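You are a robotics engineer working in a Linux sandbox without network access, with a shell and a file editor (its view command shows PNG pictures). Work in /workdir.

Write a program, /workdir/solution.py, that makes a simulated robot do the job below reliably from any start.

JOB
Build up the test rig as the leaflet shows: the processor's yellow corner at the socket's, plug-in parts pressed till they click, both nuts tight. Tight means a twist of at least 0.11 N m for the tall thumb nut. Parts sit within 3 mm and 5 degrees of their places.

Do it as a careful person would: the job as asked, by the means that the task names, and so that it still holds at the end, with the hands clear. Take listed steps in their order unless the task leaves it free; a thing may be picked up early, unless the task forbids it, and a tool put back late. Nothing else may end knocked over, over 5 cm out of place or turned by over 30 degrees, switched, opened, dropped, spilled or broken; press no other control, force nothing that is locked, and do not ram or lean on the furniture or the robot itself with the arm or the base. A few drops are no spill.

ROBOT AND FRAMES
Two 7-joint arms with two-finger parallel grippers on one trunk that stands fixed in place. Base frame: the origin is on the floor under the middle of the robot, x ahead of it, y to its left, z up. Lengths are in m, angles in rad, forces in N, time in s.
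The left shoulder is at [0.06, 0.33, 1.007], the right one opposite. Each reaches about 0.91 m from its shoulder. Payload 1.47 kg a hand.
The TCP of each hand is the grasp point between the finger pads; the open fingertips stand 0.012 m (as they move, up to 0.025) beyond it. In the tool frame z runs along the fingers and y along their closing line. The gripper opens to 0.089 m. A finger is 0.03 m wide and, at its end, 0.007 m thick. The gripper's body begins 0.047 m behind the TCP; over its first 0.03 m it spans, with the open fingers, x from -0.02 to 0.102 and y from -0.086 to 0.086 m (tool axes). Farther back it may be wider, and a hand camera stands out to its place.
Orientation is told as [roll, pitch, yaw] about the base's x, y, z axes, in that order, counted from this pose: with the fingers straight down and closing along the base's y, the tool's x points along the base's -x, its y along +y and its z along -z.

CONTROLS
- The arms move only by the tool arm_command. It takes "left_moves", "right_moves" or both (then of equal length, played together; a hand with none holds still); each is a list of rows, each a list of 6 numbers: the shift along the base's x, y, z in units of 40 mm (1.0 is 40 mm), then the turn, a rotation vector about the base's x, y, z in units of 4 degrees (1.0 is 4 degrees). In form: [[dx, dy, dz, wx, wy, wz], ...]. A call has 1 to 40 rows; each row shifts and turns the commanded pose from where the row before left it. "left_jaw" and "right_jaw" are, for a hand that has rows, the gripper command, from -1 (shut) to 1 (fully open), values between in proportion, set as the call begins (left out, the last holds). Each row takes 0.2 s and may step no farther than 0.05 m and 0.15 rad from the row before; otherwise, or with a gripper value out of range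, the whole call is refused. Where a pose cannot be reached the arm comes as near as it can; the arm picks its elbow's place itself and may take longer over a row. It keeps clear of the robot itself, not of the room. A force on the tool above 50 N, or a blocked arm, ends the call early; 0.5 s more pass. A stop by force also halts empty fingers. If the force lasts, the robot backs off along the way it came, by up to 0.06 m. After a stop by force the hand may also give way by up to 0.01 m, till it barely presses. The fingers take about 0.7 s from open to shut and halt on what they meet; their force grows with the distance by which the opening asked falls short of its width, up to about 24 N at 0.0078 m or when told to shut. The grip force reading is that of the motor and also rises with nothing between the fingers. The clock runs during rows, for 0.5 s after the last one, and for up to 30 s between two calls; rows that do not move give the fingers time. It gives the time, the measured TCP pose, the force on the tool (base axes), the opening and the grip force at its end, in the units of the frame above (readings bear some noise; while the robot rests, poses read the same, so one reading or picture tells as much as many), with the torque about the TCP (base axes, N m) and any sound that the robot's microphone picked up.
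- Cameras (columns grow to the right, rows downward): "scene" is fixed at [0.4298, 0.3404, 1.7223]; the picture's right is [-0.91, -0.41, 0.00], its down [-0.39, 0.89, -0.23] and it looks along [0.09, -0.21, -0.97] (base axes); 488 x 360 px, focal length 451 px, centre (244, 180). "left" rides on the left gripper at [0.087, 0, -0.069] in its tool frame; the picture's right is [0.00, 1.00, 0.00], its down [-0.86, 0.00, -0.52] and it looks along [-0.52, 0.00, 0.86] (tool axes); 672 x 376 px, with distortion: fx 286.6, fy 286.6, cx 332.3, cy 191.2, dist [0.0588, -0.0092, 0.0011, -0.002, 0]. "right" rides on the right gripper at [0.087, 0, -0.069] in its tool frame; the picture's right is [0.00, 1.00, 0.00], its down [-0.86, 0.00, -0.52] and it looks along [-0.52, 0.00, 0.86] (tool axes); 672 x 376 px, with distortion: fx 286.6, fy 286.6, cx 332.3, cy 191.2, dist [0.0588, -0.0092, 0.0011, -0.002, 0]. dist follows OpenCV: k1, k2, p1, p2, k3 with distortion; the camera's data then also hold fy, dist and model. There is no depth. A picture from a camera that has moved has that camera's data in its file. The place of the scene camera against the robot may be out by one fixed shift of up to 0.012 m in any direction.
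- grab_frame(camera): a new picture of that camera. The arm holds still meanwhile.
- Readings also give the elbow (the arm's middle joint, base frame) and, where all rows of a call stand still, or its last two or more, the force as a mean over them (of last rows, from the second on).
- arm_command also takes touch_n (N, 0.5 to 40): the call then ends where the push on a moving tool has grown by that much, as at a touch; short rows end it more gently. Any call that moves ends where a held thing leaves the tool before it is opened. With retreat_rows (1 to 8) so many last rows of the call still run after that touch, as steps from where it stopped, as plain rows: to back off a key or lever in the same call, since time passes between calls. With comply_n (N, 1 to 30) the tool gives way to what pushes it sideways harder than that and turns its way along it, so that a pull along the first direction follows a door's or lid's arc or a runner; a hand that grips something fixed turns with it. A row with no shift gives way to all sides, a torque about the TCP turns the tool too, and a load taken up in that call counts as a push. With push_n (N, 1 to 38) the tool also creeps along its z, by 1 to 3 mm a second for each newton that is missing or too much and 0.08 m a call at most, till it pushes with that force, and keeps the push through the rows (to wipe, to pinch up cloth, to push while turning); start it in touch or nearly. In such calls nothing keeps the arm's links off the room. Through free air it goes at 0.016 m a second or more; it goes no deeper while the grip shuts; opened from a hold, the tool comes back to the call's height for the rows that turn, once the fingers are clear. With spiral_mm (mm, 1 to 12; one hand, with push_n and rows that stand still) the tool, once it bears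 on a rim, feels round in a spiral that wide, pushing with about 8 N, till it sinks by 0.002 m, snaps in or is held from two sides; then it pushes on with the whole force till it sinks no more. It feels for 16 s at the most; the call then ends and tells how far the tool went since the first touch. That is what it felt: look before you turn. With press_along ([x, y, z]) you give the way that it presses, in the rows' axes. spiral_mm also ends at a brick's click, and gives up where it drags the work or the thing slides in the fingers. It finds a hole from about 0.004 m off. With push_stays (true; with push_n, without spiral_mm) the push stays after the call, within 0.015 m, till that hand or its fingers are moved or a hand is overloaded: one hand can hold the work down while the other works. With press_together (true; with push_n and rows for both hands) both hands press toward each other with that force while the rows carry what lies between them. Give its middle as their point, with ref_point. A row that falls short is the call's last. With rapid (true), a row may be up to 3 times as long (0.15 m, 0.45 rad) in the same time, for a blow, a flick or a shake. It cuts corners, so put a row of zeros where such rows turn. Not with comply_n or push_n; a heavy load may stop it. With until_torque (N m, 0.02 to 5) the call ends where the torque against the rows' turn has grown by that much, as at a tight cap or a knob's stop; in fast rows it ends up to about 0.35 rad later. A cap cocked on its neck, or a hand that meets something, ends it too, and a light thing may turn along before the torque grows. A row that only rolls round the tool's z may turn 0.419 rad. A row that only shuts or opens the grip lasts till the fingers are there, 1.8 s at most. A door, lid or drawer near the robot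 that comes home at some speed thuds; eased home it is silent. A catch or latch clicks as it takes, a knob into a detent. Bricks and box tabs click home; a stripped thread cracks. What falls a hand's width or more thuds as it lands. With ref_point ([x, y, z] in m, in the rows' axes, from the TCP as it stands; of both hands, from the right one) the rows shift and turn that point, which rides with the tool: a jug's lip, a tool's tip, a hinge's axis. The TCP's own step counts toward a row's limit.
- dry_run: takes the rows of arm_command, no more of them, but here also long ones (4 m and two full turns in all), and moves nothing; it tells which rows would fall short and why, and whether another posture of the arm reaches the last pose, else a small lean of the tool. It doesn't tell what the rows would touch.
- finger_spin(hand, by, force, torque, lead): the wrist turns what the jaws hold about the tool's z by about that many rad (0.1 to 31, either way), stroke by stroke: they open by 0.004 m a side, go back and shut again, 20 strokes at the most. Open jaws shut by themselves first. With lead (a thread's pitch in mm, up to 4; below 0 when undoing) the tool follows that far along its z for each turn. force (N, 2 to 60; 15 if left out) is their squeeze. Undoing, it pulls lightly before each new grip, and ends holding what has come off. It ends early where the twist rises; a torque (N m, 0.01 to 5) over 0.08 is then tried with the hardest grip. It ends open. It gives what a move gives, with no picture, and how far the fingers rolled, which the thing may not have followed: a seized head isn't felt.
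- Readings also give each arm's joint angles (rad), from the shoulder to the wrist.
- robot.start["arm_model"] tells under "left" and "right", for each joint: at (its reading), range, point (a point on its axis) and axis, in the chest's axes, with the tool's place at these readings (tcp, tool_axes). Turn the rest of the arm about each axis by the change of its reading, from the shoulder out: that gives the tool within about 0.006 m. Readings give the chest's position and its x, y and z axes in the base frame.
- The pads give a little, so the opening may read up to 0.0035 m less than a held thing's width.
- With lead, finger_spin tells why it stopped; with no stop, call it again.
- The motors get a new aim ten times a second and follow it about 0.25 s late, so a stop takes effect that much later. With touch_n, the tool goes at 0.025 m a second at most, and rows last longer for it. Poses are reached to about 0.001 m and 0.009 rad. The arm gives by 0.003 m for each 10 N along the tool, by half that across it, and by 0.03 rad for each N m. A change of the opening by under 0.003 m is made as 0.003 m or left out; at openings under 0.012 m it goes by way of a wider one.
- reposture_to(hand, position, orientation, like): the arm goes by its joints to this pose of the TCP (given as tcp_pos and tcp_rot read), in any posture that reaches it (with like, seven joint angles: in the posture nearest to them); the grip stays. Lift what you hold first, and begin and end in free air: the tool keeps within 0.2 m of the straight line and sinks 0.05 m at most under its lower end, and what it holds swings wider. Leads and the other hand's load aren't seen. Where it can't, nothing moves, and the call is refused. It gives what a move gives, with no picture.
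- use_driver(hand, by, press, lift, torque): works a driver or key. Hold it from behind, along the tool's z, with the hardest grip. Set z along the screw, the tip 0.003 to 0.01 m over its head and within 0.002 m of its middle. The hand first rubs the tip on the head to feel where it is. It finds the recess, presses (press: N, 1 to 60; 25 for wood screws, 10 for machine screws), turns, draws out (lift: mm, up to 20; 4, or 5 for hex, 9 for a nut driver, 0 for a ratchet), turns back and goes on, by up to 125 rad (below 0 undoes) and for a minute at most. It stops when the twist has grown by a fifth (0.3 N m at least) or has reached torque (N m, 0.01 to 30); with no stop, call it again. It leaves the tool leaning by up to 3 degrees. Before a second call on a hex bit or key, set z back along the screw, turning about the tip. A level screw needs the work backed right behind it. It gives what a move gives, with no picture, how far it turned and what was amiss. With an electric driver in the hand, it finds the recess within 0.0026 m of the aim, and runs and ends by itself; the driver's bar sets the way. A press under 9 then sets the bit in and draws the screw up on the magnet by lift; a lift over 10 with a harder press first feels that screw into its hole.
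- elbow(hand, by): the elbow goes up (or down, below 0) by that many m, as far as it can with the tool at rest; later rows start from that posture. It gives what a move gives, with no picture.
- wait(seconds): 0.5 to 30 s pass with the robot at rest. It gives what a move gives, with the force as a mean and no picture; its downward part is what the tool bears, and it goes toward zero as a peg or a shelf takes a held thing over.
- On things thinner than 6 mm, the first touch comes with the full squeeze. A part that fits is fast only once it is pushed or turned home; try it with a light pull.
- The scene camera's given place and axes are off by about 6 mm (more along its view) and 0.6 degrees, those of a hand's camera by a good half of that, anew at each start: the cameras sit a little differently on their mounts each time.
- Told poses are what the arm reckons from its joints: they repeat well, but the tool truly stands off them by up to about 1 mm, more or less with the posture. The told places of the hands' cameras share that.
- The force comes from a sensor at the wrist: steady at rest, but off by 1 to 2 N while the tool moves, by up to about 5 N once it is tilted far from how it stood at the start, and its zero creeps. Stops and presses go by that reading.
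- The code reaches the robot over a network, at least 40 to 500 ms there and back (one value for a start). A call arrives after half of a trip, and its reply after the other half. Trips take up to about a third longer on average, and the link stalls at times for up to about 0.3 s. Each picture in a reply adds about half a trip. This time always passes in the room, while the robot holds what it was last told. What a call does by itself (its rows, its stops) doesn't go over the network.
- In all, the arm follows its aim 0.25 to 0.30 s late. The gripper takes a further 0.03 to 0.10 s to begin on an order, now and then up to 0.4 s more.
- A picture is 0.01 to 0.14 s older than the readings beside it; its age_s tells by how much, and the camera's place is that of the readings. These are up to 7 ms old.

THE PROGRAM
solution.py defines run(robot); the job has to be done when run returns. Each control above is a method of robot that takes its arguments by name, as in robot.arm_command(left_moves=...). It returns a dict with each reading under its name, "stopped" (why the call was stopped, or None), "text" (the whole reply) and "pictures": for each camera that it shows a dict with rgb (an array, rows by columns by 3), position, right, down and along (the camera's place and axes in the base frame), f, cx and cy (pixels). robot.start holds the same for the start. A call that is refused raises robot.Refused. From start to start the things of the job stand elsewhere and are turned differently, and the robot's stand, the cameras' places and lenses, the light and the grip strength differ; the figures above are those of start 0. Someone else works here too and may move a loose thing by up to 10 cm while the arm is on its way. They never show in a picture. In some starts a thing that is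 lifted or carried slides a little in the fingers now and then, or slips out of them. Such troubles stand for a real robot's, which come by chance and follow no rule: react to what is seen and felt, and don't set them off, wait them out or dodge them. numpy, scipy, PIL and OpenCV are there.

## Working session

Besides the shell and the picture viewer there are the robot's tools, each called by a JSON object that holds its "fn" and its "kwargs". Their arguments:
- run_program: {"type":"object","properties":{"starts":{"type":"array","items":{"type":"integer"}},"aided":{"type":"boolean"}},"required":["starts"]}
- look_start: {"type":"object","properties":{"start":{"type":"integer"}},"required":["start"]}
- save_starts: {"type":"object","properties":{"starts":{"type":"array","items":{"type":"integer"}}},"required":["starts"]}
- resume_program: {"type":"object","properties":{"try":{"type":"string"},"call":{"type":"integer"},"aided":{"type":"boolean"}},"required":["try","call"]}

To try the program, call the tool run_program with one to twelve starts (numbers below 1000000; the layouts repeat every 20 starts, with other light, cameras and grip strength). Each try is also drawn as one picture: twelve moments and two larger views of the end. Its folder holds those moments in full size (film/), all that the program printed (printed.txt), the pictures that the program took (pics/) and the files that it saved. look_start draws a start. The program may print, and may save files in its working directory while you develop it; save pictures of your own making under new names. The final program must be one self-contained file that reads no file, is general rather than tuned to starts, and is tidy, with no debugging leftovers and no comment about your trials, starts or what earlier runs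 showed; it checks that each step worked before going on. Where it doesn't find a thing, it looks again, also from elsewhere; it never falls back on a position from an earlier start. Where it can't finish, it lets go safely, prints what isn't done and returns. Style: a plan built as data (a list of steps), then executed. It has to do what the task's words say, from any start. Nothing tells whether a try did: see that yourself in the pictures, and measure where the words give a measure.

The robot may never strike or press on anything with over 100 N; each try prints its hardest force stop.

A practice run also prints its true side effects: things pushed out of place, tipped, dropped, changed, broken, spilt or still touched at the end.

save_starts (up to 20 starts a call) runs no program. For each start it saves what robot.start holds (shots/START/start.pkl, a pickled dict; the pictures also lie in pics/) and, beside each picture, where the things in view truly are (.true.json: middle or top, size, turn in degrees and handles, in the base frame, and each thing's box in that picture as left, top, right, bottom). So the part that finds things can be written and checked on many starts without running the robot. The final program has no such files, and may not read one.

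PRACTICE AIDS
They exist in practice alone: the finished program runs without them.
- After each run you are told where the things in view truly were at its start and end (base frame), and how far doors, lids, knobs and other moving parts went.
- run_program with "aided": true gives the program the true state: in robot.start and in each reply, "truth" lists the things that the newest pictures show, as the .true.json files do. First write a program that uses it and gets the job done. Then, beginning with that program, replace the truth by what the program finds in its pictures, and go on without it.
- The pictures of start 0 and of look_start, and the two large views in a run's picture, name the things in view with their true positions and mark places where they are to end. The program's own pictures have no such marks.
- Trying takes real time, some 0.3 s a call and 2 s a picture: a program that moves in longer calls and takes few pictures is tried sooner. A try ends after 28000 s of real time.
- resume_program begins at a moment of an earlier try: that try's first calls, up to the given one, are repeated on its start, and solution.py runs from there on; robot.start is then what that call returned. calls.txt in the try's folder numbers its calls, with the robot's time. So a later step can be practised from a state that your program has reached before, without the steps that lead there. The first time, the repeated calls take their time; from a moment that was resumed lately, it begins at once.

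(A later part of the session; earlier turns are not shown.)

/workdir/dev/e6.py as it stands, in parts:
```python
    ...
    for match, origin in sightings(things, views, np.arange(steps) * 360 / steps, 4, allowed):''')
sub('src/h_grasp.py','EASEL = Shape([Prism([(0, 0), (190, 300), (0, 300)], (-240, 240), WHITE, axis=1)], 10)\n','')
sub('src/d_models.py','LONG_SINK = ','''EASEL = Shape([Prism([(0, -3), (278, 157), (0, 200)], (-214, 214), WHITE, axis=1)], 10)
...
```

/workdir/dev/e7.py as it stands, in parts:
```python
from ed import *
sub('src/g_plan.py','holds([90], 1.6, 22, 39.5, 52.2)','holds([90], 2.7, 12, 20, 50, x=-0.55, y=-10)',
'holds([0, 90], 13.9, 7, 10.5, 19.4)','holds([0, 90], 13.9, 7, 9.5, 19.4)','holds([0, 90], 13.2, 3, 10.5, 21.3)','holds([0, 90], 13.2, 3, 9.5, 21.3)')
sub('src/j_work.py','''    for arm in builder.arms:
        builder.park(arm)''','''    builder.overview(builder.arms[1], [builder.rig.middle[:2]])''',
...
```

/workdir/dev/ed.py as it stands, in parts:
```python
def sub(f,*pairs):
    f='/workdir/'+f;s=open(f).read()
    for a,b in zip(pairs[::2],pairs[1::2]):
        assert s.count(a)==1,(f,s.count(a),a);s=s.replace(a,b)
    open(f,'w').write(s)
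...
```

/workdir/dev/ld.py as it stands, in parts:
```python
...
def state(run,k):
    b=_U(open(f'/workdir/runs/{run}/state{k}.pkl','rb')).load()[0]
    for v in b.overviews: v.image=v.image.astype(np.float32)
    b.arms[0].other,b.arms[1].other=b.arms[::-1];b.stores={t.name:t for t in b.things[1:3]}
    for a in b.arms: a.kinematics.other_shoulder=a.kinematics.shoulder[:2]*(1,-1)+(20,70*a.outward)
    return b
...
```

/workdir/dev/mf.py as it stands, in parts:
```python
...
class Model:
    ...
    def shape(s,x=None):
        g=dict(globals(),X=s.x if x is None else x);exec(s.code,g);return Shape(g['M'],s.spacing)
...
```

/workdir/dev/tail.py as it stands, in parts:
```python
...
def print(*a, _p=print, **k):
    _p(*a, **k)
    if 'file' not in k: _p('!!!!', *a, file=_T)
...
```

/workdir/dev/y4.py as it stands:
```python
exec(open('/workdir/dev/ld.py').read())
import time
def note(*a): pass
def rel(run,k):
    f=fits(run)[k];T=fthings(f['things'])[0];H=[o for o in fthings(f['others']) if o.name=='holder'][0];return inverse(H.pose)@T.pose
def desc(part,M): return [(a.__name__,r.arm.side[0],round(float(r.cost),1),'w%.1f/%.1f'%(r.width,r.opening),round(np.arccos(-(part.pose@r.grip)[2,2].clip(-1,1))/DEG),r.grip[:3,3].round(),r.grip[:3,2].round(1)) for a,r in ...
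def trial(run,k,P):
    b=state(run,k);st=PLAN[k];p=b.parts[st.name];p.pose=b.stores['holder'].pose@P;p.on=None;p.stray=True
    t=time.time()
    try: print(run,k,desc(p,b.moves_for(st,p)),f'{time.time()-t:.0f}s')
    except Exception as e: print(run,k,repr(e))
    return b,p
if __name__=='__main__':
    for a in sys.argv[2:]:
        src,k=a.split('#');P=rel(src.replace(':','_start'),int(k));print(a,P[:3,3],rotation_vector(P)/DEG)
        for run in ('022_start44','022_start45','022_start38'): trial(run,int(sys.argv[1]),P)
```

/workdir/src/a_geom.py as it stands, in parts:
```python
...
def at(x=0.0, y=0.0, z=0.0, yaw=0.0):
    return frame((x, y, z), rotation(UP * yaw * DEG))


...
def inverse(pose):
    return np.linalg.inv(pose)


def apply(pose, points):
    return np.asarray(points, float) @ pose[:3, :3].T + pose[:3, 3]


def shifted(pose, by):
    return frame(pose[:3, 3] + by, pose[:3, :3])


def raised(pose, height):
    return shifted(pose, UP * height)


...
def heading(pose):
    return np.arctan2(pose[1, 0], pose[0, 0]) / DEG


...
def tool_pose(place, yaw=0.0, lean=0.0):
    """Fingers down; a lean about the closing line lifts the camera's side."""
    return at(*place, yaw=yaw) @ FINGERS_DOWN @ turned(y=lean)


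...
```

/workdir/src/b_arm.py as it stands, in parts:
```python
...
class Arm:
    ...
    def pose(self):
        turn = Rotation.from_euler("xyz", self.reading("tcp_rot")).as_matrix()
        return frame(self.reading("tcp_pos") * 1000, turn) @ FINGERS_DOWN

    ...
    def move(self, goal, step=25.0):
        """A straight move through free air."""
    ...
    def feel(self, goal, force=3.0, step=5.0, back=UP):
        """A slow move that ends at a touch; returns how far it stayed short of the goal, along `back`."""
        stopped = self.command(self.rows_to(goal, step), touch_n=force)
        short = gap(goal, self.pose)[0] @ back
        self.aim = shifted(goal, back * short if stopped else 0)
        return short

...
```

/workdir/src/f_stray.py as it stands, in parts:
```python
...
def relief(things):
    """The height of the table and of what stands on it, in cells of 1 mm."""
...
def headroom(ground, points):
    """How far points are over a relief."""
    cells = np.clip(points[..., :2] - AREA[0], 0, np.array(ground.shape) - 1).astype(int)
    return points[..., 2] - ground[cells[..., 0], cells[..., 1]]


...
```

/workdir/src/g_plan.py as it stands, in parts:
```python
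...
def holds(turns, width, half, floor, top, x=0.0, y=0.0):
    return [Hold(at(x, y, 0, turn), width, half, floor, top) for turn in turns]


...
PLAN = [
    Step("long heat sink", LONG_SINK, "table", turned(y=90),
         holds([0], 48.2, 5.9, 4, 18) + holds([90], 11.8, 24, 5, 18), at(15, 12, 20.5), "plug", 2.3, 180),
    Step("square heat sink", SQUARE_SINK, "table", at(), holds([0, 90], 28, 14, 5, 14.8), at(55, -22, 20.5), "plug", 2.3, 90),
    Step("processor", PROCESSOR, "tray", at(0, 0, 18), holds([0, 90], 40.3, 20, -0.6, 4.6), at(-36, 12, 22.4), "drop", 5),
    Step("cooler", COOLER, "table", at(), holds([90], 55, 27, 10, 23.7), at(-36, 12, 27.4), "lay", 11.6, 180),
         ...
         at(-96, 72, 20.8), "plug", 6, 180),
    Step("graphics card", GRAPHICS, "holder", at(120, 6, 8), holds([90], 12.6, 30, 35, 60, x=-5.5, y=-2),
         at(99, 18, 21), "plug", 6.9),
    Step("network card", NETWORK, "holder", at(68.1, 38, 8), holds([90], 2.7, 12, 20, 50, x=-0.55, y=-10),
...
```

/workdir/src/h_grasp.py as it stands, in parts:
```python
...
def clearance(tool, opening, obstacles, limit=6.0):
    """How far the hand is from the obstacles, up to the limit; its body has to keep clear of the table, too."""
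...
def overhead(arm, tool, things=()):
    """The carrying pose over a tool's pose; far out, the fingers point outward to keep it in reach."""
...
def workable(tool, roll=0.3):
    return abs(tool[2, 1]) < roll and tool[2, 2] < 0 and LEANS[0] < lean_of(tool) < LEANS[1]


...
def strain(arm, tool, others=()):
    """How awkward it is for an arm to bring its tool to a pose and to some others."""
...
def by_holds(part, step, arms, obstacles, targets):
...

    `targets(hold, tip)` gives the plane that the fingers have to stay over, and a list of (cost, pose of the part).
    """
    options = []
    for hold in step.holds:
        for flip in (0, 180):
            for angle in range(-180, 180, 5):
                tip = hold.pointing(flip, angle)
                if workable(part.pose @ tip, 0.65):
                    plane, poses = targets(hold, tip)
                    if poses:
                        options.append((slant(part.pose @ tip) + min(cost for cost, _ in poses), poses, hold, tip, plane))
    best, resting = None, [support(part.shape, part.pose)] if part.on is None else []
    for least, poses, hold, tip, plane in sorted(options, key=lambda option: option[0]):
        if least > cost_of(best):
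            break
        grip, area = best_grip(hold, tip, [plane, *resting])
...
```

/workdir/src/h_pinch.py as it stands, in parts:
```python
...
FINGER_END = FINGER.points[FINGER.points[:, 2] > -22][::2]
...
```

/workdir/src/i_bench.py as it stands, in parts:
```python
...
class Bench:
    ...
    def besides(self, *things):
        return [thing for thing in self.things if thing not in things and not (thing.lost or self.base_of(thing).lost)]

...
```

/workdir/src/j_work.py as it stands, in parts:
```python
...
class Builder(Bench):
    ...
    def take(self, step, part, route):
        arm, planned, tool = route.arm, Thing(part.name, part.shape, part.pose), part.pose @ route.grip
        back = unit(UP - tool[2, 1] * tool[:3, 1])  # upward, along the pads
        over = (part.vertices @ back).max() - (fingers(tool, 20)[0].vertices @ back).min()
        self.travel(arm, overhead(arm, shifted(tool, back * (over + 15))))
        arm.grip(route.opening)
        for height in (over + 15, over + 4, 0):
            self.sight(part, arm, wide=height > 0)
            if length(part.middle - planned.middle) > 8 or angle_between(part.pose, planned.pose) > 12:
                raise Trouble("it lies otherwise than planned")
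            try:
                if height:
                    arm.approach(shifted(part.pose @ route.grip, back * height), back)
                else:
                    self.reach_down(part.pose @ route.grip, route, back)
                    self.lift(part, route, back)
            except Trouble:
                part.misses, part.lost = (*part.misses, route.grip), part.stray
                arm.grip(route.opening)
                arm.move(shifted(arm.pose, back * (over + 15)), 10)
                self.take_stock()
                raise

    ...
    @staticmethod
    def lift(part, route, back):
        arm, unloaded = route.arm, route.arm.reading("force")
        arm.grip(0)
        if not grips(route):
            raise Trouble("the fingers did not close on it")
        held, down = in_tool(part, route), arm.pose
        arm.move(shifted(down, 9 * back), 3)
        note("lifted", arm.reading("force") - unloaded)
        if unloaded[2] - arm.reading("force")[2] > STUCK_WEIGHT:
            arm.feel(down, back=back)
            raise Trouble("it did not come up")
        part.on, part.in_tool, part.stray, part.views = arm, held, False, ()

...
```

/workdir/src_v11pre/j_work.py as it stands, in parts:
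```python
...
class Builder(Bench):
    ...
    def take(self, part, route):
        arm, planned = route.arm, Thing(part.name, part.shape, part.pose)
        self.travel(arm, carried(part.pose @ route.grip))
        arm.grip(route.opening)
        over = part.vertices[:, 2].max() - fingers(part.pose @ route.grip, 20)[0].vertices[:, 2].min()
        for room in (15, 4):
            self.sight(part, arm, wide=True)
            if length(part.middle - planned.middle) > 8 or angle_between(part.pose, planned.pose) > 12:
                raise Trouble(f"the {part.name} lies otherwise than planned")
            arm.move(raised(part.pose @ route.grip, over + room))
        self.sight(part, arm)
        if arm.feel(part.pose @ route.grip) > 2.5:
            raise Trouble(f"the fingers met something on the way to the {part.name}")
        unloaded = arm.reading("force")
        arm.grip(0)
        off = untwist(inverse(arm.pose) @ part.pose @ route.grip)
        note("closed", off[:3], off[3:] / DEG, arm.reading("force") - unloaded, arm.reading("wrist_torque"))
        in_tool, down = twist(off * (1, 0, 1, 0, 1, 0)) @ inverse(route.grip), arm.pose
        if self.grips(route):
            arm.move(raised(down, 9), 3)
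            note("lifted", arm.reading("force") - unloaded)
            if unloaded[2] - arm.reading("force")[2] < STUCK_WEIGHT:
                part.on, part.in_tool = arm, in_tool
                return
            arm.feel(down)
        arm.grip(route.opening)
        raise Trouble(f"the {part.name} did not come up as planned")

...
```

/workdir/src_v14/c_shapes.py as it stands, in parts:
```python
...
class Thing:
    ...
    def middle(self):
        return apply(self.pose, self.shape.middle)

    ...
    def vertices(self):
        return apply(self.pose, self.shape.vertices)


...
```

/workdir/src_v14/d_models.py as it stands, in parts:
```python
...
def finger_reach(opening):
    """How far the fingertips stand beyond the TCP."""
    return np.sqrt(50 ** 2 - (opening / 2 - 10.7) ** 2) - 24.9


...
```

```bash
cd /workdir; python - <<'E'
exec(open('dev/ed.py').read())
sub('src/g_plan.py','''at(120, 6, 8), holds([90], 12.6, 30, 35, 60, x=-5.5, y=-2),
''','''at(120, 6, 8),  # its second hold lies between its two neighbours there
         holds([90], 12.6, 30, 35, 60, x=-5.5, y=-2) + holds([90], 12.6, 12, 45, 60, x=-5.5, y=-23),
''')
sub('src/h_grasp.py','workable(part.pose @ tip, 0.65)','workable(part.pose @ tip, 0.77)')
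sub('src/j_work.py','self.lift(part, route, back)','self.lift(part, route)','def lift(part, route, back):','def lift(part, route):',
'arm.move(shifted(down, 9 * back), 3)','arm.move(raised(down, 9), 3)','arm.feel(down, back=back)','arm.feel(down)')
E
python dev/y4.py 13 '026:24#30' '026:24#55' '026:25#74'
cat > dev/y6.py <<'E'
exec(open('/workdir/dev/y4.py').read().split("if __name__")[0])
P=rel('026_start25',30)
for run in ('022_start45','022_start38'):
    b=state(run,8);st=PLAN[8];part=b.parts[st.name];part.pose=b.stores['holder'].pose@P;part.on=None;part.stray=True
    obstacles=[*b.besides(part),b.easel];way_length=35
    print(run,heading(b.stores['holder'].pose),part.middle,part.vertices[:,2].min(),part.vertices[:,2].max())
    ground, points = relief(obstacles), apply(part.pose, part.shape.points)
    solid, tips = cv2.erode(ground, np.ones((5, 5))), np.vstack([FINGER_END, FINGER_END * (1, -1, 1)])
    for angle in (75,90,105,255,270,285):
        along = at(*part.middle[:2], 0, angle)
        way, local = along[:3, 0], apply(inverse(along), points)
        blocked = [np.mean(headroom(solid, points + far * way) < -1) for far in np.linspace(0, way_length, 8)]
        for turn in range(0, 180, 90):
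            behind = local[np.abs(local[:, 1]) < 19, 0].min() - 19
            tool = along @ tool_pose((behind, 0, finger_reach(0)), turn)
            sweep = np.linspace(0, way_length + (4 if turn % 180 == 0 else 12), 8)[:, None] * way
            floor = 0.7 - headroom(ground, apply(tool, tips) + sweep[:, None]).min()
            bite = local[(np.abs(local[:, 1]) < 6) & (local[:, 0] < 0), 2].max(initial=0) - floor
            tool=raised(tool,floor);poses = [shifted(tool, shift) for shift in sweep[[0, 3, -1]]]
            print(angle,turn,round(max(blocked)-blocked[0],3),round(floor,1),round(bite,1),[round(float(strain(a,overhead(a,tool),poses)),1) for a in b.arms],min(clearance(raised(pose, 2), 0, obstacles) for pose in poses))
E
python dev/y6.py
```

```text
026:24#30 [114.7    6.26   8.29] [  0.21 -37.78  -0.09]
022_start44 13 [('take', 'l', 5.3, 'w12.6/26.6', 39, array([ -6., -21.,  72.]), array([-0. , -0.2, -1. ])), ('install', 'l', 5.3, 'w12.6/26.6', 39, array([ -6., -21.,  72.]), array([-0. , -0.2, -1. ]))] 1s
022_start45 13 [('take', 'l', 4.8, 'w12.6/20.6', 38, array([ -6., -23.,  70.]), array([ 0.,  0., -1.])), ('install', 'l', 4.8, 'w12.6/20.6', 38, array([ -6., -23.,  70.]), array([ 0.,  0., -1.]))] 1s
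022_start38 13 [('take', 'l', 4.7, 'w12.6/20.6', 38, array([ -6., -23.,  70.]), array([ 0.,  0., -1.])), ('install', 'l', 4.7, 'w12.6/20.6', 38, array([ -6., -23.,  70.]), array([ 0.,  0., -1.]))] 1s
026:24#55 [121.74   7.77  10.5 ] [ -0.07 -41.33   0.34]
022_start44 13 [('take', 'l', 5.9, 'w12.6/26.6', 41, array([ -6., -23.,  70.]), array([ 0.,  0., -1.])), ('install', 'l', 5.9, 'w12.6/26.6', 41, array([ -6., -23.,  70.]), array([ 0.,  0., -1.]))] 1s
022_start45 13 [('take', 'l', 6.0, 'w12.6/26.6', 41, array([ -6., -23.,  70.]), array([ 0.,  0., -1.])), ('install', 'l', 6.0, 'w12.6/26.6', 41, array([ -6., -23.,  70.]), array([ 0.,  0., -1.]))] 1s
022_start38 13 [('take', 'l', 5.8, 'w12.6/26.6', 41, array([ -6., -23.,  70.]), array([ 0.,  0., -1.])), ('install', 'l', 5.8, 'w12.6/26.6', 41, array([ -6., -23.,  70.]), array([ 0.,  0., -1.]))] 2s
026:25#74 [118.45   5.4   12.31] [ -0.4  -42.43  -0.16]
022_start44 13 [('take', 'l', 5.6, 'w12.6/20.6', 42, array([ -6., -23.,  70.]), array([ 0.,  0., -1.])), ('install', 'l', 5.6, 'w12.6/20.6', 42, array([ -6., -23.,  70.]), array([ 0.,  0., -1.]))] 1s
022_start45 13 [('take', 'l', 5.8, 'w12.6/20.6', 42, array([ -6., -23.,  70.]), array([ 0.,  0., -1.])), ('install', 'l', 5.8, 'w12.6/20.6', 42, array([ -6., -23.,  70.]), array([ 0.,  0., -1.]))] 1s
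022_start38 13 [('take', 'l', 5.6, 'w12.6/20.6', 42, array([ -6., -23.,  70.]), array([ 0.,  0., -1.])), ('install', 'l', 5.6, 'w12.6/20.6', 42, array([ -6., -23.,  70.]), array([ 0.,  0., -1.]))] 2s
022_start45 -3.7073837820999676 [542.08 183.83 751.48] 748.2534674378135 755.0751836877628
75 0 0.166 751.9 2.7 [0.1, 0.4] -0.012510083817119266
75 90 0.166 758.9 -4.2 [0.1, 0.3] -0.5013263570896015
90 0 0.0 725.1 29.3 [0.1, 0.3] -4.581763446580339
90 90 0.0 728.7 25.6 [0.1, 0.3] -2.1254100140595256
105 0 0.027 730.8 23.4 [0.1, 0.4] -3.8777742014827936
105 90 0.027 730.8 23.4 [0.1, 0.4] -14.6834171955677
255 0 0.012 730.8 23.4 [0.1, inf] -3.684125685261165
255 90 0.012 730.8 23.4 [inf, inf] -3.6952952176191047
270 0 0.0 725.1 29.9 [0.1, inf] -7.378355322006046
270 90 0.0 725.1 29.9 [inf, inf] -1.4862535208083045
285 0 0.243 759.1 -4.1 [0.1, inf] -3.3318583031705202
285 90 0.243 759.1 -4.1 [0.3, inf] -2.4303147648842582
022_start38 -1.187006883142662 [411.35 291.44 751.24] 747.9540892442184 754.7998523390293
75 0 0.194 751.7 2.8 [0.1, 1.2] -2.215496211977438
75 90 0.194 759.9 -5.4 [0.1, 0.6] -2.0349470458955246
90 0 0.0 724.9 29.3 [0.1, 0.7] -5.259268915371763
90 90 0.0 724.9 29.3 [0.1, 0.6] -5.259268915371763
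105 0 0.027 730.6 23.3 [0.1, 0.6] -3.8832793927890634
105 90 0.027 730.6 23.3 [0.1, 0.6] -11.514197324442478
255 0 0.019 730.6 23.3 [0.1, inf] -3.558208340021679
255 90 0.019 730.6 23.3 [0.8, inf] -3.5900538101319626
270 0 0.0 724.9 29.7 [0.1, inf] -5.515091519275101
270 90 0.0 724.9 29.7 [inf, inf] -1.0660282564889485
285 0 0.243 754.1 0.7 [0.1, inf] -3.4361090144097943
285 90 0.243 758.9 -4.1 [inf, inf] -2.4271498762155943
```

```bash
cd /workdir && ls && wc -l src/* && cat mk.sh mkdrop.sh && cat src/h_pinch.py
```

```text
__pycache__
dev
mk.sh
mkdrop.sh
mkfault.sh
pics
runs
s2.sh
shots
sm.sh
solution.py
src
src_v10
src_v11pre
src_v12
src_v13
src_v14
src_v8
start0
tab.py
tr.sh
v
   122 src/a_geom.py
   216 src/b_arm.py
    91 src/c_shapes.py
   127 src/d_models.py
   191 src/e_vision.py
    89 src/f_search.py
   235 src/f_stray.py
    78 src/g_plan.py
   212 src/h_grasp.py
   218 src/h_pinch.py
   267 src/i_bench.py
   433 src/j_work.py
  2279 total
#!/bin/bash
# usage: mk.sh [until] [state.pkl] | mk.sh final
cd /workdir
if [ "$1" = final ]; then cat src/*.py | grep -v '^ *note(' > solution.py; else
( cat src/*.py; sed "s#@UNTIL@#${1:-99}#; s#@STATE@#$2#" dev/tail.py ) > solution.py; fi
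python -m py_compile solution.py && wc -l solution.py
#!/bin/bash
# mkdrop.sh 'python expression in start giving the steps (k: with drop, 100+k: without)'
cd /workdir; ./mk.sh > /dev/null; python - "$1" <<'E'
import sys
open('/workdir/solution.py','a').write(open('/workdir/dev/drop.py').read().replace('@STEPS@',sys.argv[1]))
E
python -m py_compile solution.py && wc -l solution.py
# ---------------------------------------------------------------- parts that lie the wrong way

FINGER_END = FINGER.points[FINGER.points[:, 2] > -22][::2]
MEETING_HEIGHT = 1020
STANDOFF = 90  # from which a hand comes in to take a part over


def pinch_axes(pose, button_on_top):
    """The tool's axes for all ways to come from above at a part, closing along or across one of its own axes."""
    lines = []
    for line in (*np.cross(pose[:3, :3].T, UP), *pose[:3, :3].T):
        if length(line) > 0.4 and abs(line[2]) < 0.6 and not (button_on_top and abs(line @ pose[:3, 2]) > 0.3):
            if all(abs(line @ other) < 0.998 * length(line) for other in lines):
                lines.append(unit(line))
    for line in lines:
        down = unit(line * line[2] - UP)
        for lean in range(-48, 49, 12):
            yield frame(axes=np.c_[np.cross(line, down), line, down]) @ turned(y=lean)


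def outline(points, levels):
    """For points sorted by depth: their least and greatest y above each level."""
    last = np.maximum(np.searchsorted(points[:, 2], levels) - 1, 0)
    return np.c_[np.minimum.accumulate(points[:, 1])[last], np.maximum.accumulate(points[:, 1])[last]]


def pinches_at(axes, points, middle, ground):
    """The pinches of fingers that go down at x = 0, from the part's points, sorted by depth, and its middle's x."""
    on_pad, near_pad = points[np.abs(points[:, 0]) < 12.5], points[np.abs(points[:, 0]) < 17.5]
    if len(on_pad) < 6:
        return
    levels = np.arange(on_pad[0, 2] + 1.5, min(on_pad[-1, 2] + 6, near_pad[0, 2] + 30), 0.25)
    ends = outline(on_pad, levels - 1.4)
    sure = np.abs(ends - outline(near_pad, levels + 0.6)).max(1) < 0.3
    for run in np.split(np.flatnonzero(sure), np.flatnonzero(np.diff(np.flatnonzero(sure)) > 1) + 1):
        if not len(run) or not np.ptp(ends[run[0]]) > 1.3:
            continue
        low, high = ends[run[0]]
        for spare in (5, 2.5):
            tips = np.vstack([FINGER_END * (1, way, 1) + (0, end + way * step, 0)
                              for way, end in ((-1, low), (1, high)) for step in (0, spare)])
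            room = np.minimum.accumulate(headroom(ground, apply(axes, tips) + levels[run, None, None] * axes[:3, 2]).min(1))
            if room[0] < 0 or high - low + 2 * spare > FULL_OPENING:
                continue
            bites = levels[run] - levels[run[0]] + 0.4
            costs = np.where(room < 0, np.inf, 4 / np.minimum(bites, 9) + 0.4 * (room < 1.5) + 0.5 * (bites > bites[-1] - 0.7))
            depth = levels[run[costs.argmin()]]
            held = on_pad[on_pad[:, 2] < depth - 1]
            one, other = (held[np.abs(held[:, 1] - end) < 0.5][:, ::2] for end in (low, high))
            shared = np.minimum(one.max(0), other.max(0)) - np.maximum(one.min(0), other.min(0))
            skew = length(np.minimum(shared, 0)) / (high - low)
            if shared[0] > 1.5 and skew < 0.45:
                lever = length((one.mean(0) + other.mean(0)) / 2 - (middle, 0))
                yield (costs.min() + 3 / spare + 4 * skew + (3 + lever / 3) / (length(np.maximum(shared, 0)) + 1),
                       axes @ at(0, (low + high) / 2, depth - finger_reach(high - low)), high - low, spare,
                       room[costs.argmin()] < 1.5)


def pinches(part, step, obstacles):
    """All the ways to pinch a part wherever it offers two sides, the cheapest first."""
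    ground, routes = cv2.dilate(relief(obstacles), np.ones((3, 3))), []
    for axes in pinch_axes(part.pose, step.button_on_top):
        axes = shifted(axes, part.middle)
        points = apply(inverse(axes) @ part.pose, part.shape.points)
        points = points[points[:, 2].argsort()]
        for side in np.arange(points[:, 0].min() - 10, points[:, 0].max() + 10, 0.6 + np.ptp(points[:, 0]) / 35):
            for cost, tool, width, spare, grounded in pinches_at(axes @ at(side), points - (side, 0, 0), -side, ground):
                routes += [Route(cost + slant(tool) / 2, inverse(part.pose) @ tool @ flip, width, width + 2 * spare, grounded)
                           for flip in (at(), at(yaw=180)) if workable(tool @ flip, 1)]
    for route in routes:
        route.cost += 2.5 * sum(abs(route.grip[:3, 1] @ miss[:3, 1]) > 0.9 and length(gap(route.grip, miss)[0]) < 15
                                for miss in part.misses)
    return sorted(routes, key=cost_of)


def taken_by(arm, route, part, obstacles):
    """A pinch given to an arm, or None if that arm cannot make it."""
    effort = lifting(arm, part, part.pose, route.grip)
    tool = part.pose @ route.grip @ at(z=-3)
    if effort < np.inf and min(clearance(tool, opening, obstacles) for opening in (route.width, route.opening)) > 0.8:
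        return replace(route, cost=route.cost + effort, arm=arm)
    return None


def by_pinches(part, routes, arms, obstacles, targets):
    """The cheapest of the pinches that leads to one of the targets, or None."""
    best = None
    for route in routes[:400]:
        if route.cost + 1.5 > cost_of(best):
            break
        poses = targets(None, route.grip)[1]
        for arm in arms if poses else ():
            taken = taken_by(arm, route, part, obstacles)
            best = taken and placed(taken, part, poses, obstacles, cost_of(best)) or best
    return best


def seatings(part, step, arms, rig, obstacles):
    """The routes to the seat for a part that could be taken from any side, with deep and with shallow grips."""
    routes, targets = [], to_seat(step, rig)
    for hold in step.holds:
        for floor in np.arange(hold.floor, max(hold.floor + 1, hold.top - 4.5), max(2, (hold.top - hold.floor - 5) / 4)):
            for tip in [hold.pointing(flip, lean) for flip in (0, 180) for lean in (0, -20, 20)]:
                poses = targets(hold, tip)[1]
                grip, area = best_grip(hold, tip, [(UP, floor)]) if poses else (None, 0)
                routes += [placed(Route(150 / area, grip, hold.width, hold.width + 10, arm=arm), part, poses, obstacles)
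                           for arm in arms if area > 15]
    return [route for route in routes if route]


class Hands:
    """Hands on one part, as boxes that hold them shut and open, to tell how near they come to another."""

    BOX_EDGES = np.unique([np.roll((along, a, b), k) for along in np.linspace(0, 1, 5)
                           for a in (0, 1) for b in (0, 1) for k in range(3)], axis=0)

    def __init__(self, routes):
        self.grips = np.float32([route.grip for route in routes])
        self.boxes = np.float32([self.half(route.width / 2, route.opening / 2, finger_reach(route.width)) for route in routes])
        low, high = self.boxes[:, :, :1], self.boxes[:, :, 1:]
        points = (low + self.BOX_EDGES * (high - low)).reshape(len(routes), -1, 3)
        points = np.hstack([points, points * (1, -1, 1)])
        self.points = np.float32(points @ self.grips[:, :3, :3].transpose(0, 2, 1) + self.grips[:, None, :3, 3])

    @staticmethod
    def half(inner, outer, tip):
        return [[(-15.8, inner, tip - 42), (15.8, outer + 7, tip)], [(-7.3, inner, tip - 45), (7.3, outer + 14, tip - 8)],
                [(-17, 0, -47), (17, outer + 35, tip - 39)], [(-22, 0, -77), (104, 88, -45)],
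                [(-50, 0, -170), (112, 72, -75)]]

    def distances(self, points):
        local = ((points - self.grips[:, None, :3, 3]) @ self.grips[:, :3, :3]).transpose(2, 0, 1)[:, :, None]
        local[1] = np.abs(local[1])
        low, high = self.boxes.transpose(2, 3, 0, 1)[..., None]
        return np.maximum(low - local, local - high).max(0).min((1, 2))

    def gaps(self, other):
        return np.minimum(self.distances(other.points), other.distances(self.points))


def meeting(part, giving, taking, easel):
    """The cheapest pose in the air at which both arms reach a part, as (cost, pose)."""
    toward_giver = np.array([0, giving.arm.outward, 0])
    along, across = taking.grip[:3, 2], unit(np.cross(taking.grip[:3, 2], giving.grip[:3, 2] + 0.01 * taking.grip[:3, 0]))
    best = (np.inf, None)
    for tilt in (20, 45, 70, 90):
        down = np.sin(tilt * DEG) * toward_giver - np.cos(tilt * DEG) * UP
        ahead = np.cross(UP, toward_giver)
        attitude = np.c_[down, ahead, np.cross(down, ahead)] @ np.c_[along, across, np.cross(along, across)].T
        for x, roll, yaw in ((430, 0, 0), (430, 35, 0), (430, -35, 0), (370, 0, 25), (370, 0, -25)):
            pose = at(x, 0, MEETING_HEIGHT, yaw) @ turned(y=roll) @ frame(axes=attitude) @ at(*-part.shape.middle)
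            cost = (tilt / 60) ** 2 + abs(roll + yaw) / 100
            for route in (giving, taking):
                tool = pose @ route.grip
                if cost < best[0]:
                    clear = clearance(tool, route.opening, [easel], 30) >= 30 and np.allclose(carried(tool), tool)
                    cost += strain(route.arm, tool, [tool @ at(z=-STANDOFF)]) + (route is giving) * slant(tool) / 40 if clear else np.inf
            best = min(best, (cost, pose), key=lambda entry: entry[0])
    return best


def by_handover(part, routes, onward, obstacles, easel):
    """The cheapest of the pinches from which the other arm can take the part over for one of the onward routes."""
    best, takers, tried = None, onward and Hands(onward), 0
    for route in routes if onward else ():
        if route.cost + min(map(cost_of, onward)) + 2 > cost_of(best) or tried > (8 if best else 60):
            break
        gaps = takers.gaps(Hands([route]))
        costs = np.where(gaps > 1.5, [taking.cost for taking in onward] + 4 / np.clip(gaps, 1, 8), np.inf)
        for giver in {taking.arm.other for taking, cost in zip(onward, costs) if route.cost + cost + 1 < cost_of(best)}:
            giving = taken_by(giver, route, part, obstacles)
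            for k in [k for k in costs.argsort() if giving and onward[k].arm is not giver and costs[k] < np.inf][:2]:
                effort, pose = meeting(part, giving, onward[k], easel)
                tried += 1
                if giving.cost + costs[k] + effort < cost_of(best):
                    best = replace(giving, cost=giving.cost + costs[k] + effort, target=pose, release=route.opening, onward=onward[k])
    return best


def shove(part, arms, obstacles, way_length=35):
    """A route on which shut fingers push a part along what it lies on, into more room, or None."""
    ground, points, routes = relief(obstacles), apply(part.pose, part.shape.points), []
    crowding = cv2.GaussianBlur(np.minimum(ground - TABLE_Z, 40), (0, 0), 20)
    solid, tips = cv2.erode(ground, np.ones((5, 5))), np.vstack([FINGER_END, FINGER_END * (1, -1, 1)])
    for angle in range(0, 360, 15):
        along = at(*part.middle[:2], 0, angle)
        way, local = along[:3, 0], apply(inverse(along), points)
        blocked = [np.mean(headroom(solid, points + far * way) < -1) for far in np.linspace(0, way_length, 8)]
        end = along[:3, 3] + way_length * way
        for turn in range(0, 360, 90):
            behind = local[np.abs(local[:, 1]) < 19, 0].min() - 19
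            tool = along @ tool_pose((behind, 0, finger_reach(0)), turn)
            sweep = np.linspace(0, way_length + (4 if turn % 180 == 0 else 12), 8)[:, None] * way
            floor = 0.7 - headroom(ground, apply(tool, tips) + sweep[:, None]).min()
            bite = local[(np.abs(local[:, 1]) < 6) & (local[:, 0] < 0), 2].max(initial=0) - floor
            if bite > 0.8:
                cost = (50 * (max(blocked) - blocked[0]) - headroom(crowding, end) / 3 + 3 / bite
                        + length(end[:2] - (480, 0)) / 30)
                routes.append((cost, raised(tool, floor), sweep))
    for cost, tool, sweep in sorted(routes, key=lambda entry: entry[0]):
        for arm in arms:
            poses = [shifted(tool, shift) for shift in sweep[[0, 3, -1]]]
            if strain(arm, overhead(arm, tool), poses) < 1.2 and min(clearance(raised(pose, 2), 0, obstacles) for pose in poses) > 1:
                return Route(cost, inverse(part.pose) @ tool, 0, 0, True, arm, shifted(part.pose, sweep[-1]))
    return None


def drag(part, seat, arms):
    """A route on which shut fingers bear on the top of a part that has all but reached its seat, or None."""
    if not is_close(part.pose, seat, 5, 9):
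        return None
    top = apply(part.pose, (0, 0, part.shape.high[2] + finger_reach(0)))
    tools = [tool_pose(top, heading(seat) + yaw) for yaw in range(0, 360, 90)]
    routes = [Route(strain(arm, overhead(arm, tool), [tool]), inverse(part.pose) @ tool, 0, 0, True, arm, seat)
              for arm in arms for tool in tools]
    return min([route for route in routes if route.cost < np.inf], key=cost_of, default=None)
```

```bash
cd /workdir && cat src/a_geom.py src/b_arm.py src/c_shapes.py
```

```text
"""Builds up the test rig of the leaflet with two arms and their hand cameras.

Lengths are in mm and poses are 4 x 4 matrices; metres appear only in calls to the robot.
"""
from dataclasses import dataclass, field, replace

import cv2
import numpy as np
from scipy.ndimage import distance_transform_edt
from scipy.optimize import least_squares
from scipy.spatial.transform import Rotation

# ---------------------------------------------------------------- geometry

DEG = np.pi / 180
UP = np.array([0.0, 0.0, 1.0])
TABLE_Z = 740.0


class Trouble(Exception):
    """A step did not go as it should, and may be tried again."""


class Refusal(Trouble):
    """The robot refused a call and did not move."""


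class Shortfall(Trouble):
    """An arm could not get as far as it was told."""


class Impasse(Exception):
    """A step cannot be done."""


def rotation(vector):
    return cv2.Rodrigues(np.asarray(vector, float))[0]


def rotation_vector(matrix):
    return Rotation.from_matrix(matrix[:3, :3]).as_rotvec()


def frame(place=(0, 0, 0), axes=np.eye(3)):
    pose = np.eye(4)
    pose[:3, :3], pose[:3, 3] = axes, place
    return pose


def at(x=0.0, y=0.0, z=0.0, yaw=0.0):
    return frame((x, y, z), rotation(UP * yaw * DEG))


def turned(x=0.0, y=0.0, z=0.0):
    return frame(axes=rotation(np.array([x, y, z]) * DEG))


def twist(six):
    return frame(six[:3], rotation(six[3:6]))


def untwist(pose):
    return np.r_[pose[:3, 3], rotation_vector(pose)]


def inverse(pose):
    return np.linalg.inv(pose)


def apply(pose, points):
    return np.asarray(points, float) @ pose[:3, :3].T + pose[:3, 3]


def shifted(pose, by):
    return frame(pose[:3, 3] + by, pose[:3, :3])


def raised(pose, height):
    return shifted(pose, UP * height)


def gap(pose, goal):
    """Shift and turn, in base axes, that lead from one pose to another."""
    return goal[:3, 3] - pose[:3, 3], rotation_vector(goal[:3, :3] @ pose[:3, :3].T)


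def length(vector):
    return float(np.linalg.norm(vector))


def unit(vector):
    return vector / length(vector)


def heading(pose):
    return np.arctan2(pose[1, 0], pose[0, 0]) / DEG


def angle_between(pose, other):
    return length(gap(pose, other)[1]) / DEG


def is_close(pose, other, shift, angle):
    return length(gap(pose, other)[0]) < shift and angle_between(pose, other) < angle


def wrap(angle, period=2 * np.pi):
    return (angle + period / 2) % period - period / 2


FINGERS_DOWN = frame(axes=np.diag([-1.0, 1.0, -1.0]))


def tool_pose(place, yaw=0.0, lean=0.0):
    """Fingers down; a lean about the closing line lifts the camera's side."""
    return at(*place, yaw=yaw) @ FINGERS_DOWN @ turned(y=lean)


def lean_of(tool):
    return np.arctan2(tool[2, 0], -tool[2, 2]) / DEG


# ---------------------------------------------------------------- arms

CAMERA_MOUNT = frame((87, 0, -69), np.array([[0, 1, 0], [-0.8563, 0, -0.5165], [-0.5165, 0, 0.8563]]).T)
FULL_OPENING = 88.9
STILL = [0.0] * 6


class Kinematics:
    """Elbow-up postures of one arm, from the joint model that the robot gives."""

    def __init__(self, model, chest):
        self.zero = np.array(model["at"])
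        self.limits = np.array(model["range"])
        self.points = apply(chest, np.array(model["point"]) * 1000)
        self.axes = np.array(model["axis"]) @ chest[:3, :3].T
        self.axes /= np.linalg.norm(self.axes, axis=1, keepdims=True)
        self.tool = chest @ frame(np.array(model["tcp"]) * 1000,
                                  Rotation.from_matrix(np.array(model["tool_axes"]).T).as_matrix())
        self.shoulder = self.points[0]
        self.other_shoulder = self.shoulder[:2] * (1, -1) + (20, 70 * np.sign(self.shoulder[1]))  # its inner end
        self.mirror = np.sign(self.axes[0, 2])

    def forward(self, angles):
        """The tool's pose and the joints' points and axes."""
        chain, points, axes = np.eye(4), [], []
        for point, axis, change in zip(self.points, self.axes, angles - self.zero):
            points.append(apply(chain, point))
            axes.append(chain[:3, :3] @ axis)
            turn = rotation(axis * change)
            chain = chain @ frame(point - turn @ point, turn)
        return chain @ self.tool, np.array(points), np.array(axes)

    def posture(self, goal):
        """Joint angles for a tool pose, or None if it is out of comfortable reach."""
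        wrist = apply(goal, (0, 0, -247)) - self.shoulder
        hand, camera = apply(goal, [(0, 0, -90), (105, 0, -90)])[:, :2] - self.other_shoulder
        if length(wrist) > 730 or wrist[0] < 130 or length(hand) < 165 or length(camera) < 100:
            return None
        angles, free = self.first_guess(goal, np.arctan2(wrist[1], wrist[0])), [0, 1, 3, 4, 5, 6]
        for _ in range(30):
            pose, points, axes = self.forward(angles)
            shift, turn = gap(pose, goal)
            error = np.r_[shift / 300, turn]
            if length(error) < 1e-3:
                angles[6] = wrap(angles[6])
                return angles if self.margin(angles) > 0 else None
            jacobian = np.c_[np.cross(axes, pose[:3, 3] - points) / 300, axes][free].T
            step = jacobian.T @ np.linalg.solve(jacobian @ jacobian.T + 1e-3 * np.eye(6), error)
            angles[free] += step / max(1, np.abs(step).max() / 0.5)
        return None

    def first_guess(self, goal, bearing):
        """A half-stretched arm whose three wrist joints, one by one, turn the tool toward the goal."""
        angles = np.array([self.mirror * bearing, 0.2, 0, 1.7, 0, 1.3, 0])
        for joint, column in ((4, 2), (5, 2), (6, 0)):
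            pose, _, axes = self.forward(angles)
            now, wanted = np.cross(axes[joint], pose[:3, column]), np.cross(axes[joint], goal[:3, column])
            angles[joint] += np.arctan2(np.cross(now, wanted) @ axes[joint], now @ wanted)
        return angles

    def margin(self, angles):
        """How far, in rad, a posture is from a joint's end and from a straight elbow."""
        room = np.minimum(angles - self.limits[:, 0], self.limits[:, 1] - angles)
        return min(np.delete(room, 3).min() - 0.15, room[3] - 0.06, angles[3] - 0.62)


def rows_between(pose, goal, step):
    shift, turn = gap(pose, goal)
    count = int(np.ceil(max(length(shift) / step, length(turn) / 0.12, 1)))
    return [list(np.r_[shift / 40, turn / (4 * DEG)] / count)] * count


class Arm:
    def __init__(self, link, side):
        start = link.robot.start
        chest = frame(np.array(start["chest position"]) * 1000, np.array(start["chest axes"]).T)
        self.link, self.side, self.other = link, side, None
        self.kinematics = Kinematics(start["arm_model"][side], chest)
        self.outward = 1 if side == "left" else -1
        self.parking = tool_pose((330, 480 * self.outward, 1000), -90 * self.outward)
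        self.mount, self.balance, self.aim = CAMERA_MOUNT, np.ones(3), self.pose

    def reading(self, name):
        return np.array(self.link.reply[f"{self.side}_{name}"], float)

    @property
    def pose(self):
        turn = Rotation.from_euler("xyz", self.reading("tcp_rot")).as_matrix()
        return frame(self.reading("tcp_pos") * 1000, turn) @ FINGERS_DOWN

    @property
    def opening(self):
        return float(self.reading("width")) * 1000

    def reaches(self, pose):
        return self.kinematics.posture(pose) is not None

    def is_near(self, pose):
        """Whether a pose is reached without much change of the present posture."""
        return self.reaches(pose) and np.abs(self.kinematics.posture(pose) - self.reading("joint angles")).max() < 1.3

    def look(self):
        picture = self.link.robot.grab_frame(camera=self.side)["pictures"][self.side]
        return View(picture, self.pose, self.opening, self.mount, self.balance)

    def even_out(self, view, places, percentile):
        """Sets the camera's gains so that the table, at places that are mostly bare, looks neutral."""
        pixels = view.project(places[None])
        gains = TABLE_GREY / np.percentile(view.sample(pixels)[view.shows(pixels)], percentile, axis=0)
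        self.balance = self.balance * gains
        view.image *= np.float32(gains)

    def rows_to(self, goal, step):
        """Rows from the motors' aim, which is reckoned from earlier rows and drawn toward the readings."""
        shift, turn = gap(self.aim, self.pose)
        pull = 0.3 if length(shift) < 2.5 and length(turn) < DEG else 1
        return rows_between(frame(self.aim[:3, 3] + pull * shift, rotation(pull * turn) @ self.aim[:3, :3]), goal, step)

    def command(self, rows, **options):
        """Plays rows; returns why they were stopped, or None."""
        return self.link.call("arm_command", **{f"{self.side}_moves": rows}, **options)["stopped"]

    def is_at(self, goal):
        return is_close(self.pose, goal, 4, 2)

    def move(self, goal, step=25.0):
        """A straight move through free air."""
        for _ in range(2):
            stopped = self.command(self.rows_to(goal, step) + [STILL])
            self.aim = self.pose if stopped else goal
            if stopped:
                raise Trouble(stopped)
            if self.is_at(goal):
                return
        raise Shortfall(f"the {self.side} arm fell short")

    def settle(self, goal, tip):
        """Repeats a short move till a point that rides with the tool is over its goal."""
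        for _ in range(4):
            if length((apply(goal, tip) - apply(self.pose, tip)) * (1, 1, 0.3)) < 0.45:
                return
            self.move(goal, 10)

    def feel(self, goal, force=3.0, step=5.0, back=UP):
        """A slow move that ends at a touch; returns how far it stayed short of the goal, along `back`."""
        stopped = self.command(self.rows_to(goal, step), touch_n=force)
        short = gap(goal, self.pose)[0] @ back
        self.aim = shifted(goal, back * short if stopped else 0)
        return short

    def approach(self, goal, back=UP):
        """A move down among the things on the table."""
        if self.feel(goal, 5, 12, back) > 3:
            raise Trouble("the hand met something")

    def push(self, force, rows=(STILL,) * 8, **options):
        """Presses down, aiming a little at the shoulder because the arm gives outward."""
        inward = (self.kinematics.shoulder - self.pose[:3, 3]) * (1, 1, 0)
        self.command(list(rows), push_n=force, press_along=list(unit(0.3 * unit(inward) - UP)), **options)
        self.aim = self.pose

    def wiggle(self):
        """Works the tool to and fro along its pads under a light push."""
        along = self.pose[:3, 0] * 0.5 / 40
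        self.push(5, [[*along * way, 0, 0, 0.08 * turn] for way, turn in zip(
            np.repeat([1, -1, 1], [5, 10, 5]), np.tile(np.repeat([1, -1, 1], [1, 2, 1]), 5) * 3)])

    def swing_to(self, goal):
        """A move by the joints into the elbow-up posture, or by rows along that way."""
        angles = self.kinematics.posture(goal)
        if angles is None:
            raise Trouble(f"a pose is out of the {self.side} arm's reach")
        told = Rotation.from_matrix((goal @ FINGERS_DOWN @ turned(0.002, 0.002))[:3, :3]).as_euler("xyz")  # off gimbal lock
        try:
            stopped = self.link.call("reposture_to", hand=self.side, position=list(goal[:3, 3] / 1000),
                                     orientation=list(told), like=list(angles))["stopped"]
        except Refusal:
            way = [self.kinematics.forward(between)[0] for between in np.linspace(self.reading("joint angles"), angles, 4)]
            for pose in way[1:-1]:
                self.move(raised(pose, max(0, goal[2, 3] - pose[2, 3])))
            stopped = None
        self.aim = self.pose
        if stopped:
            raise Trouble(stopped)
        if not self.is_at(goal):
            self.move(goal)

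    def sag(self, goal):
        """How far a swing to the goal would sink under its lower end."""
        start, end = self.reading("joint angles"), self.kinematics.posture(goal)
        if end is None:
            return 0.0
        heights = [self.kinematics.forward(angles)[0][2, 3] for angles in np.linspace(start, end, 7)]
        return min(heights[0], heights[-1]) - min(heights)

    def grip(self, opening):
        self.command([STILL], **{f"{self.side}_jaw": float(np.clip(2 * opening / FULL_OPENING - 1, -1, 1))})


class Link:
    """The robot and its newest readings."""

    def __init__(self, robot):
        self.robot, self.reply, self.clicks = robot, robot.start, 0

    def call(self, control, **arguments):
        try:
            self.reply = getattr(self.robot, control)(**arguments)
        except self.robot.Refused as refusal:
            raise Refusal(f"{control} was refused: {refusal}") from None
        self.clicks += any(line.startswith("heard") and "snap" in line for line in self.reply["text"].splitlines())
        if "left the tool" in (self.reply["stopped"] or ""):
            raise Trouble("it slipped out of the fingers")
        return self.reply


# ---------------------------------------------------------------- shapes


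class Prism:
    """A convex outline, listed anticlockwise, drawn out along x, y or z."""

    def __init__(self, outline, span, colour, axis=2):
        order = np.roll([0, 1, 2], axis + 1)
        outline = np.array(outline, float)
        count = len(outline)
        sides = np.roll(outline, -1, 0) - outline
        outward = np.c_[sides[:, 1], -sides[:, 0], np.zeros(count)] / np.hypot(*sides.T)[:, None]
        self.colour = np.array(colour, float)
        self.corners = np.vstack([np.c_[outline, np.full(count, end)] for end in span])[:, order]
        self.normals = np.vstack([outward, -UP, UP])[:, order]
        self.offsets = (self.normals @ self.corners.T).max(1)
        self.edges = []  # two corners and the two faces that meet there
        for k in range(count):
            after = (k + 1) % count
            self.edges += [(k, after, k, count), (k + count, after + count, k, count + 1),
                           (k, k + count, k, (k - 1) % count)]


def box(xs, ys, zs, colour):
    return Prism([(xs[0], ys[0]), (xs[1], ys[0]), (xs[1], ys[1]), (xs[0], ys[1])], zs, colour)


def block(x, y, size_x, size_y, zs, colour):
    return box((x - size_x / 2, x + size_x / 2), (y - size_y / 2, y + size_y / 2), zs, colour)


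def disc(a, b, diameter, span, colour, axis=2, sides=16):
    angles = (np.arange(sides) + 0.5) * 2 * np.pi / sides
    radius = diameter / (1 + np.cos(np.pi / sides))
    return Prism(np.c_[a + radius * np.cos(angles), b + radius * np.sin(angles)], span, colour, axis)


def rim(x, y, size_x, size_y, wall, zs, colour):
    return [prism for side in (-0.5, 0.5) for prism in (
        block(x + side * (size_x - wall), y, wall, size_y, zs, colour),
        block(x, y + side * (size_y - wall), size_x, wall, zs, colour))]


class Shape:
    """Prisms, with points strewn along their edges."""

    def __init__(self, prisms, spacing=1.5, shades=(), side_light=0.55):
        self.prisms = [*prisms, *shades]  # shades only darken; they have no edges
        self.side_light = side_light
        self.vertices = np.vstack([prism.corners for prism in prisms])
        self.low, self.high = self.vertices.min(0), self.vertices.max(0)
        self.middle = (self.low + self.high) / 2
        self.corners = np.array([(x, y, z) for x in (self.low[0], self.high[0])
                                 for y in (self.low[1], self.high[1]) for z in (self.low[2], self.high[2])])
        samples = []
        for prism in prisms:
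            for a, b, first, second in prism.edges:
                run = prism.corners[b] - prism.corners[a]
                count = int(length(run) / spacing + 0.7)
                samples += [(prism.corners[a] + run * (k + 0.5) / count, run / length(run),
                             prism.normals[first], prism.normals[second]) for k in range(count)]
        self.points, self.tangents, *self.faces = np.array(samples).transpose(1, 0, 2)


@dataclass(eq=False)
class Thing:
    name: str
    shape: Shape
    pose: np.ndarray = None
    on: object = None  # the thing or the arm that bears it; None for the table
    lost: bool = False  # it is not known where it is
    stray: bool = False  # it may lie anyhow and on anything
    views: list = ()  # those in which a stray part was found
    in_tool: np.ndarray = None  # its pose in the frame of the tool that holds it
    misses: tuple = ()  # the grips by which it did not come up
    setbacks: int = 0  # how often something has gone wrong since it was taken

    @property
    def middle(self):
        return apply(self.pose, self.shape.middle)

    @property
    def vertices(self):
        return apply(self.pose, self.shape.vertices)


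def on_table(shape, pose):
    """The pose at the height at which the shape touches the table."""
    return raised(pose, TABLE_Z - apply(pose, shape.vertices)[:, 2].min())
```

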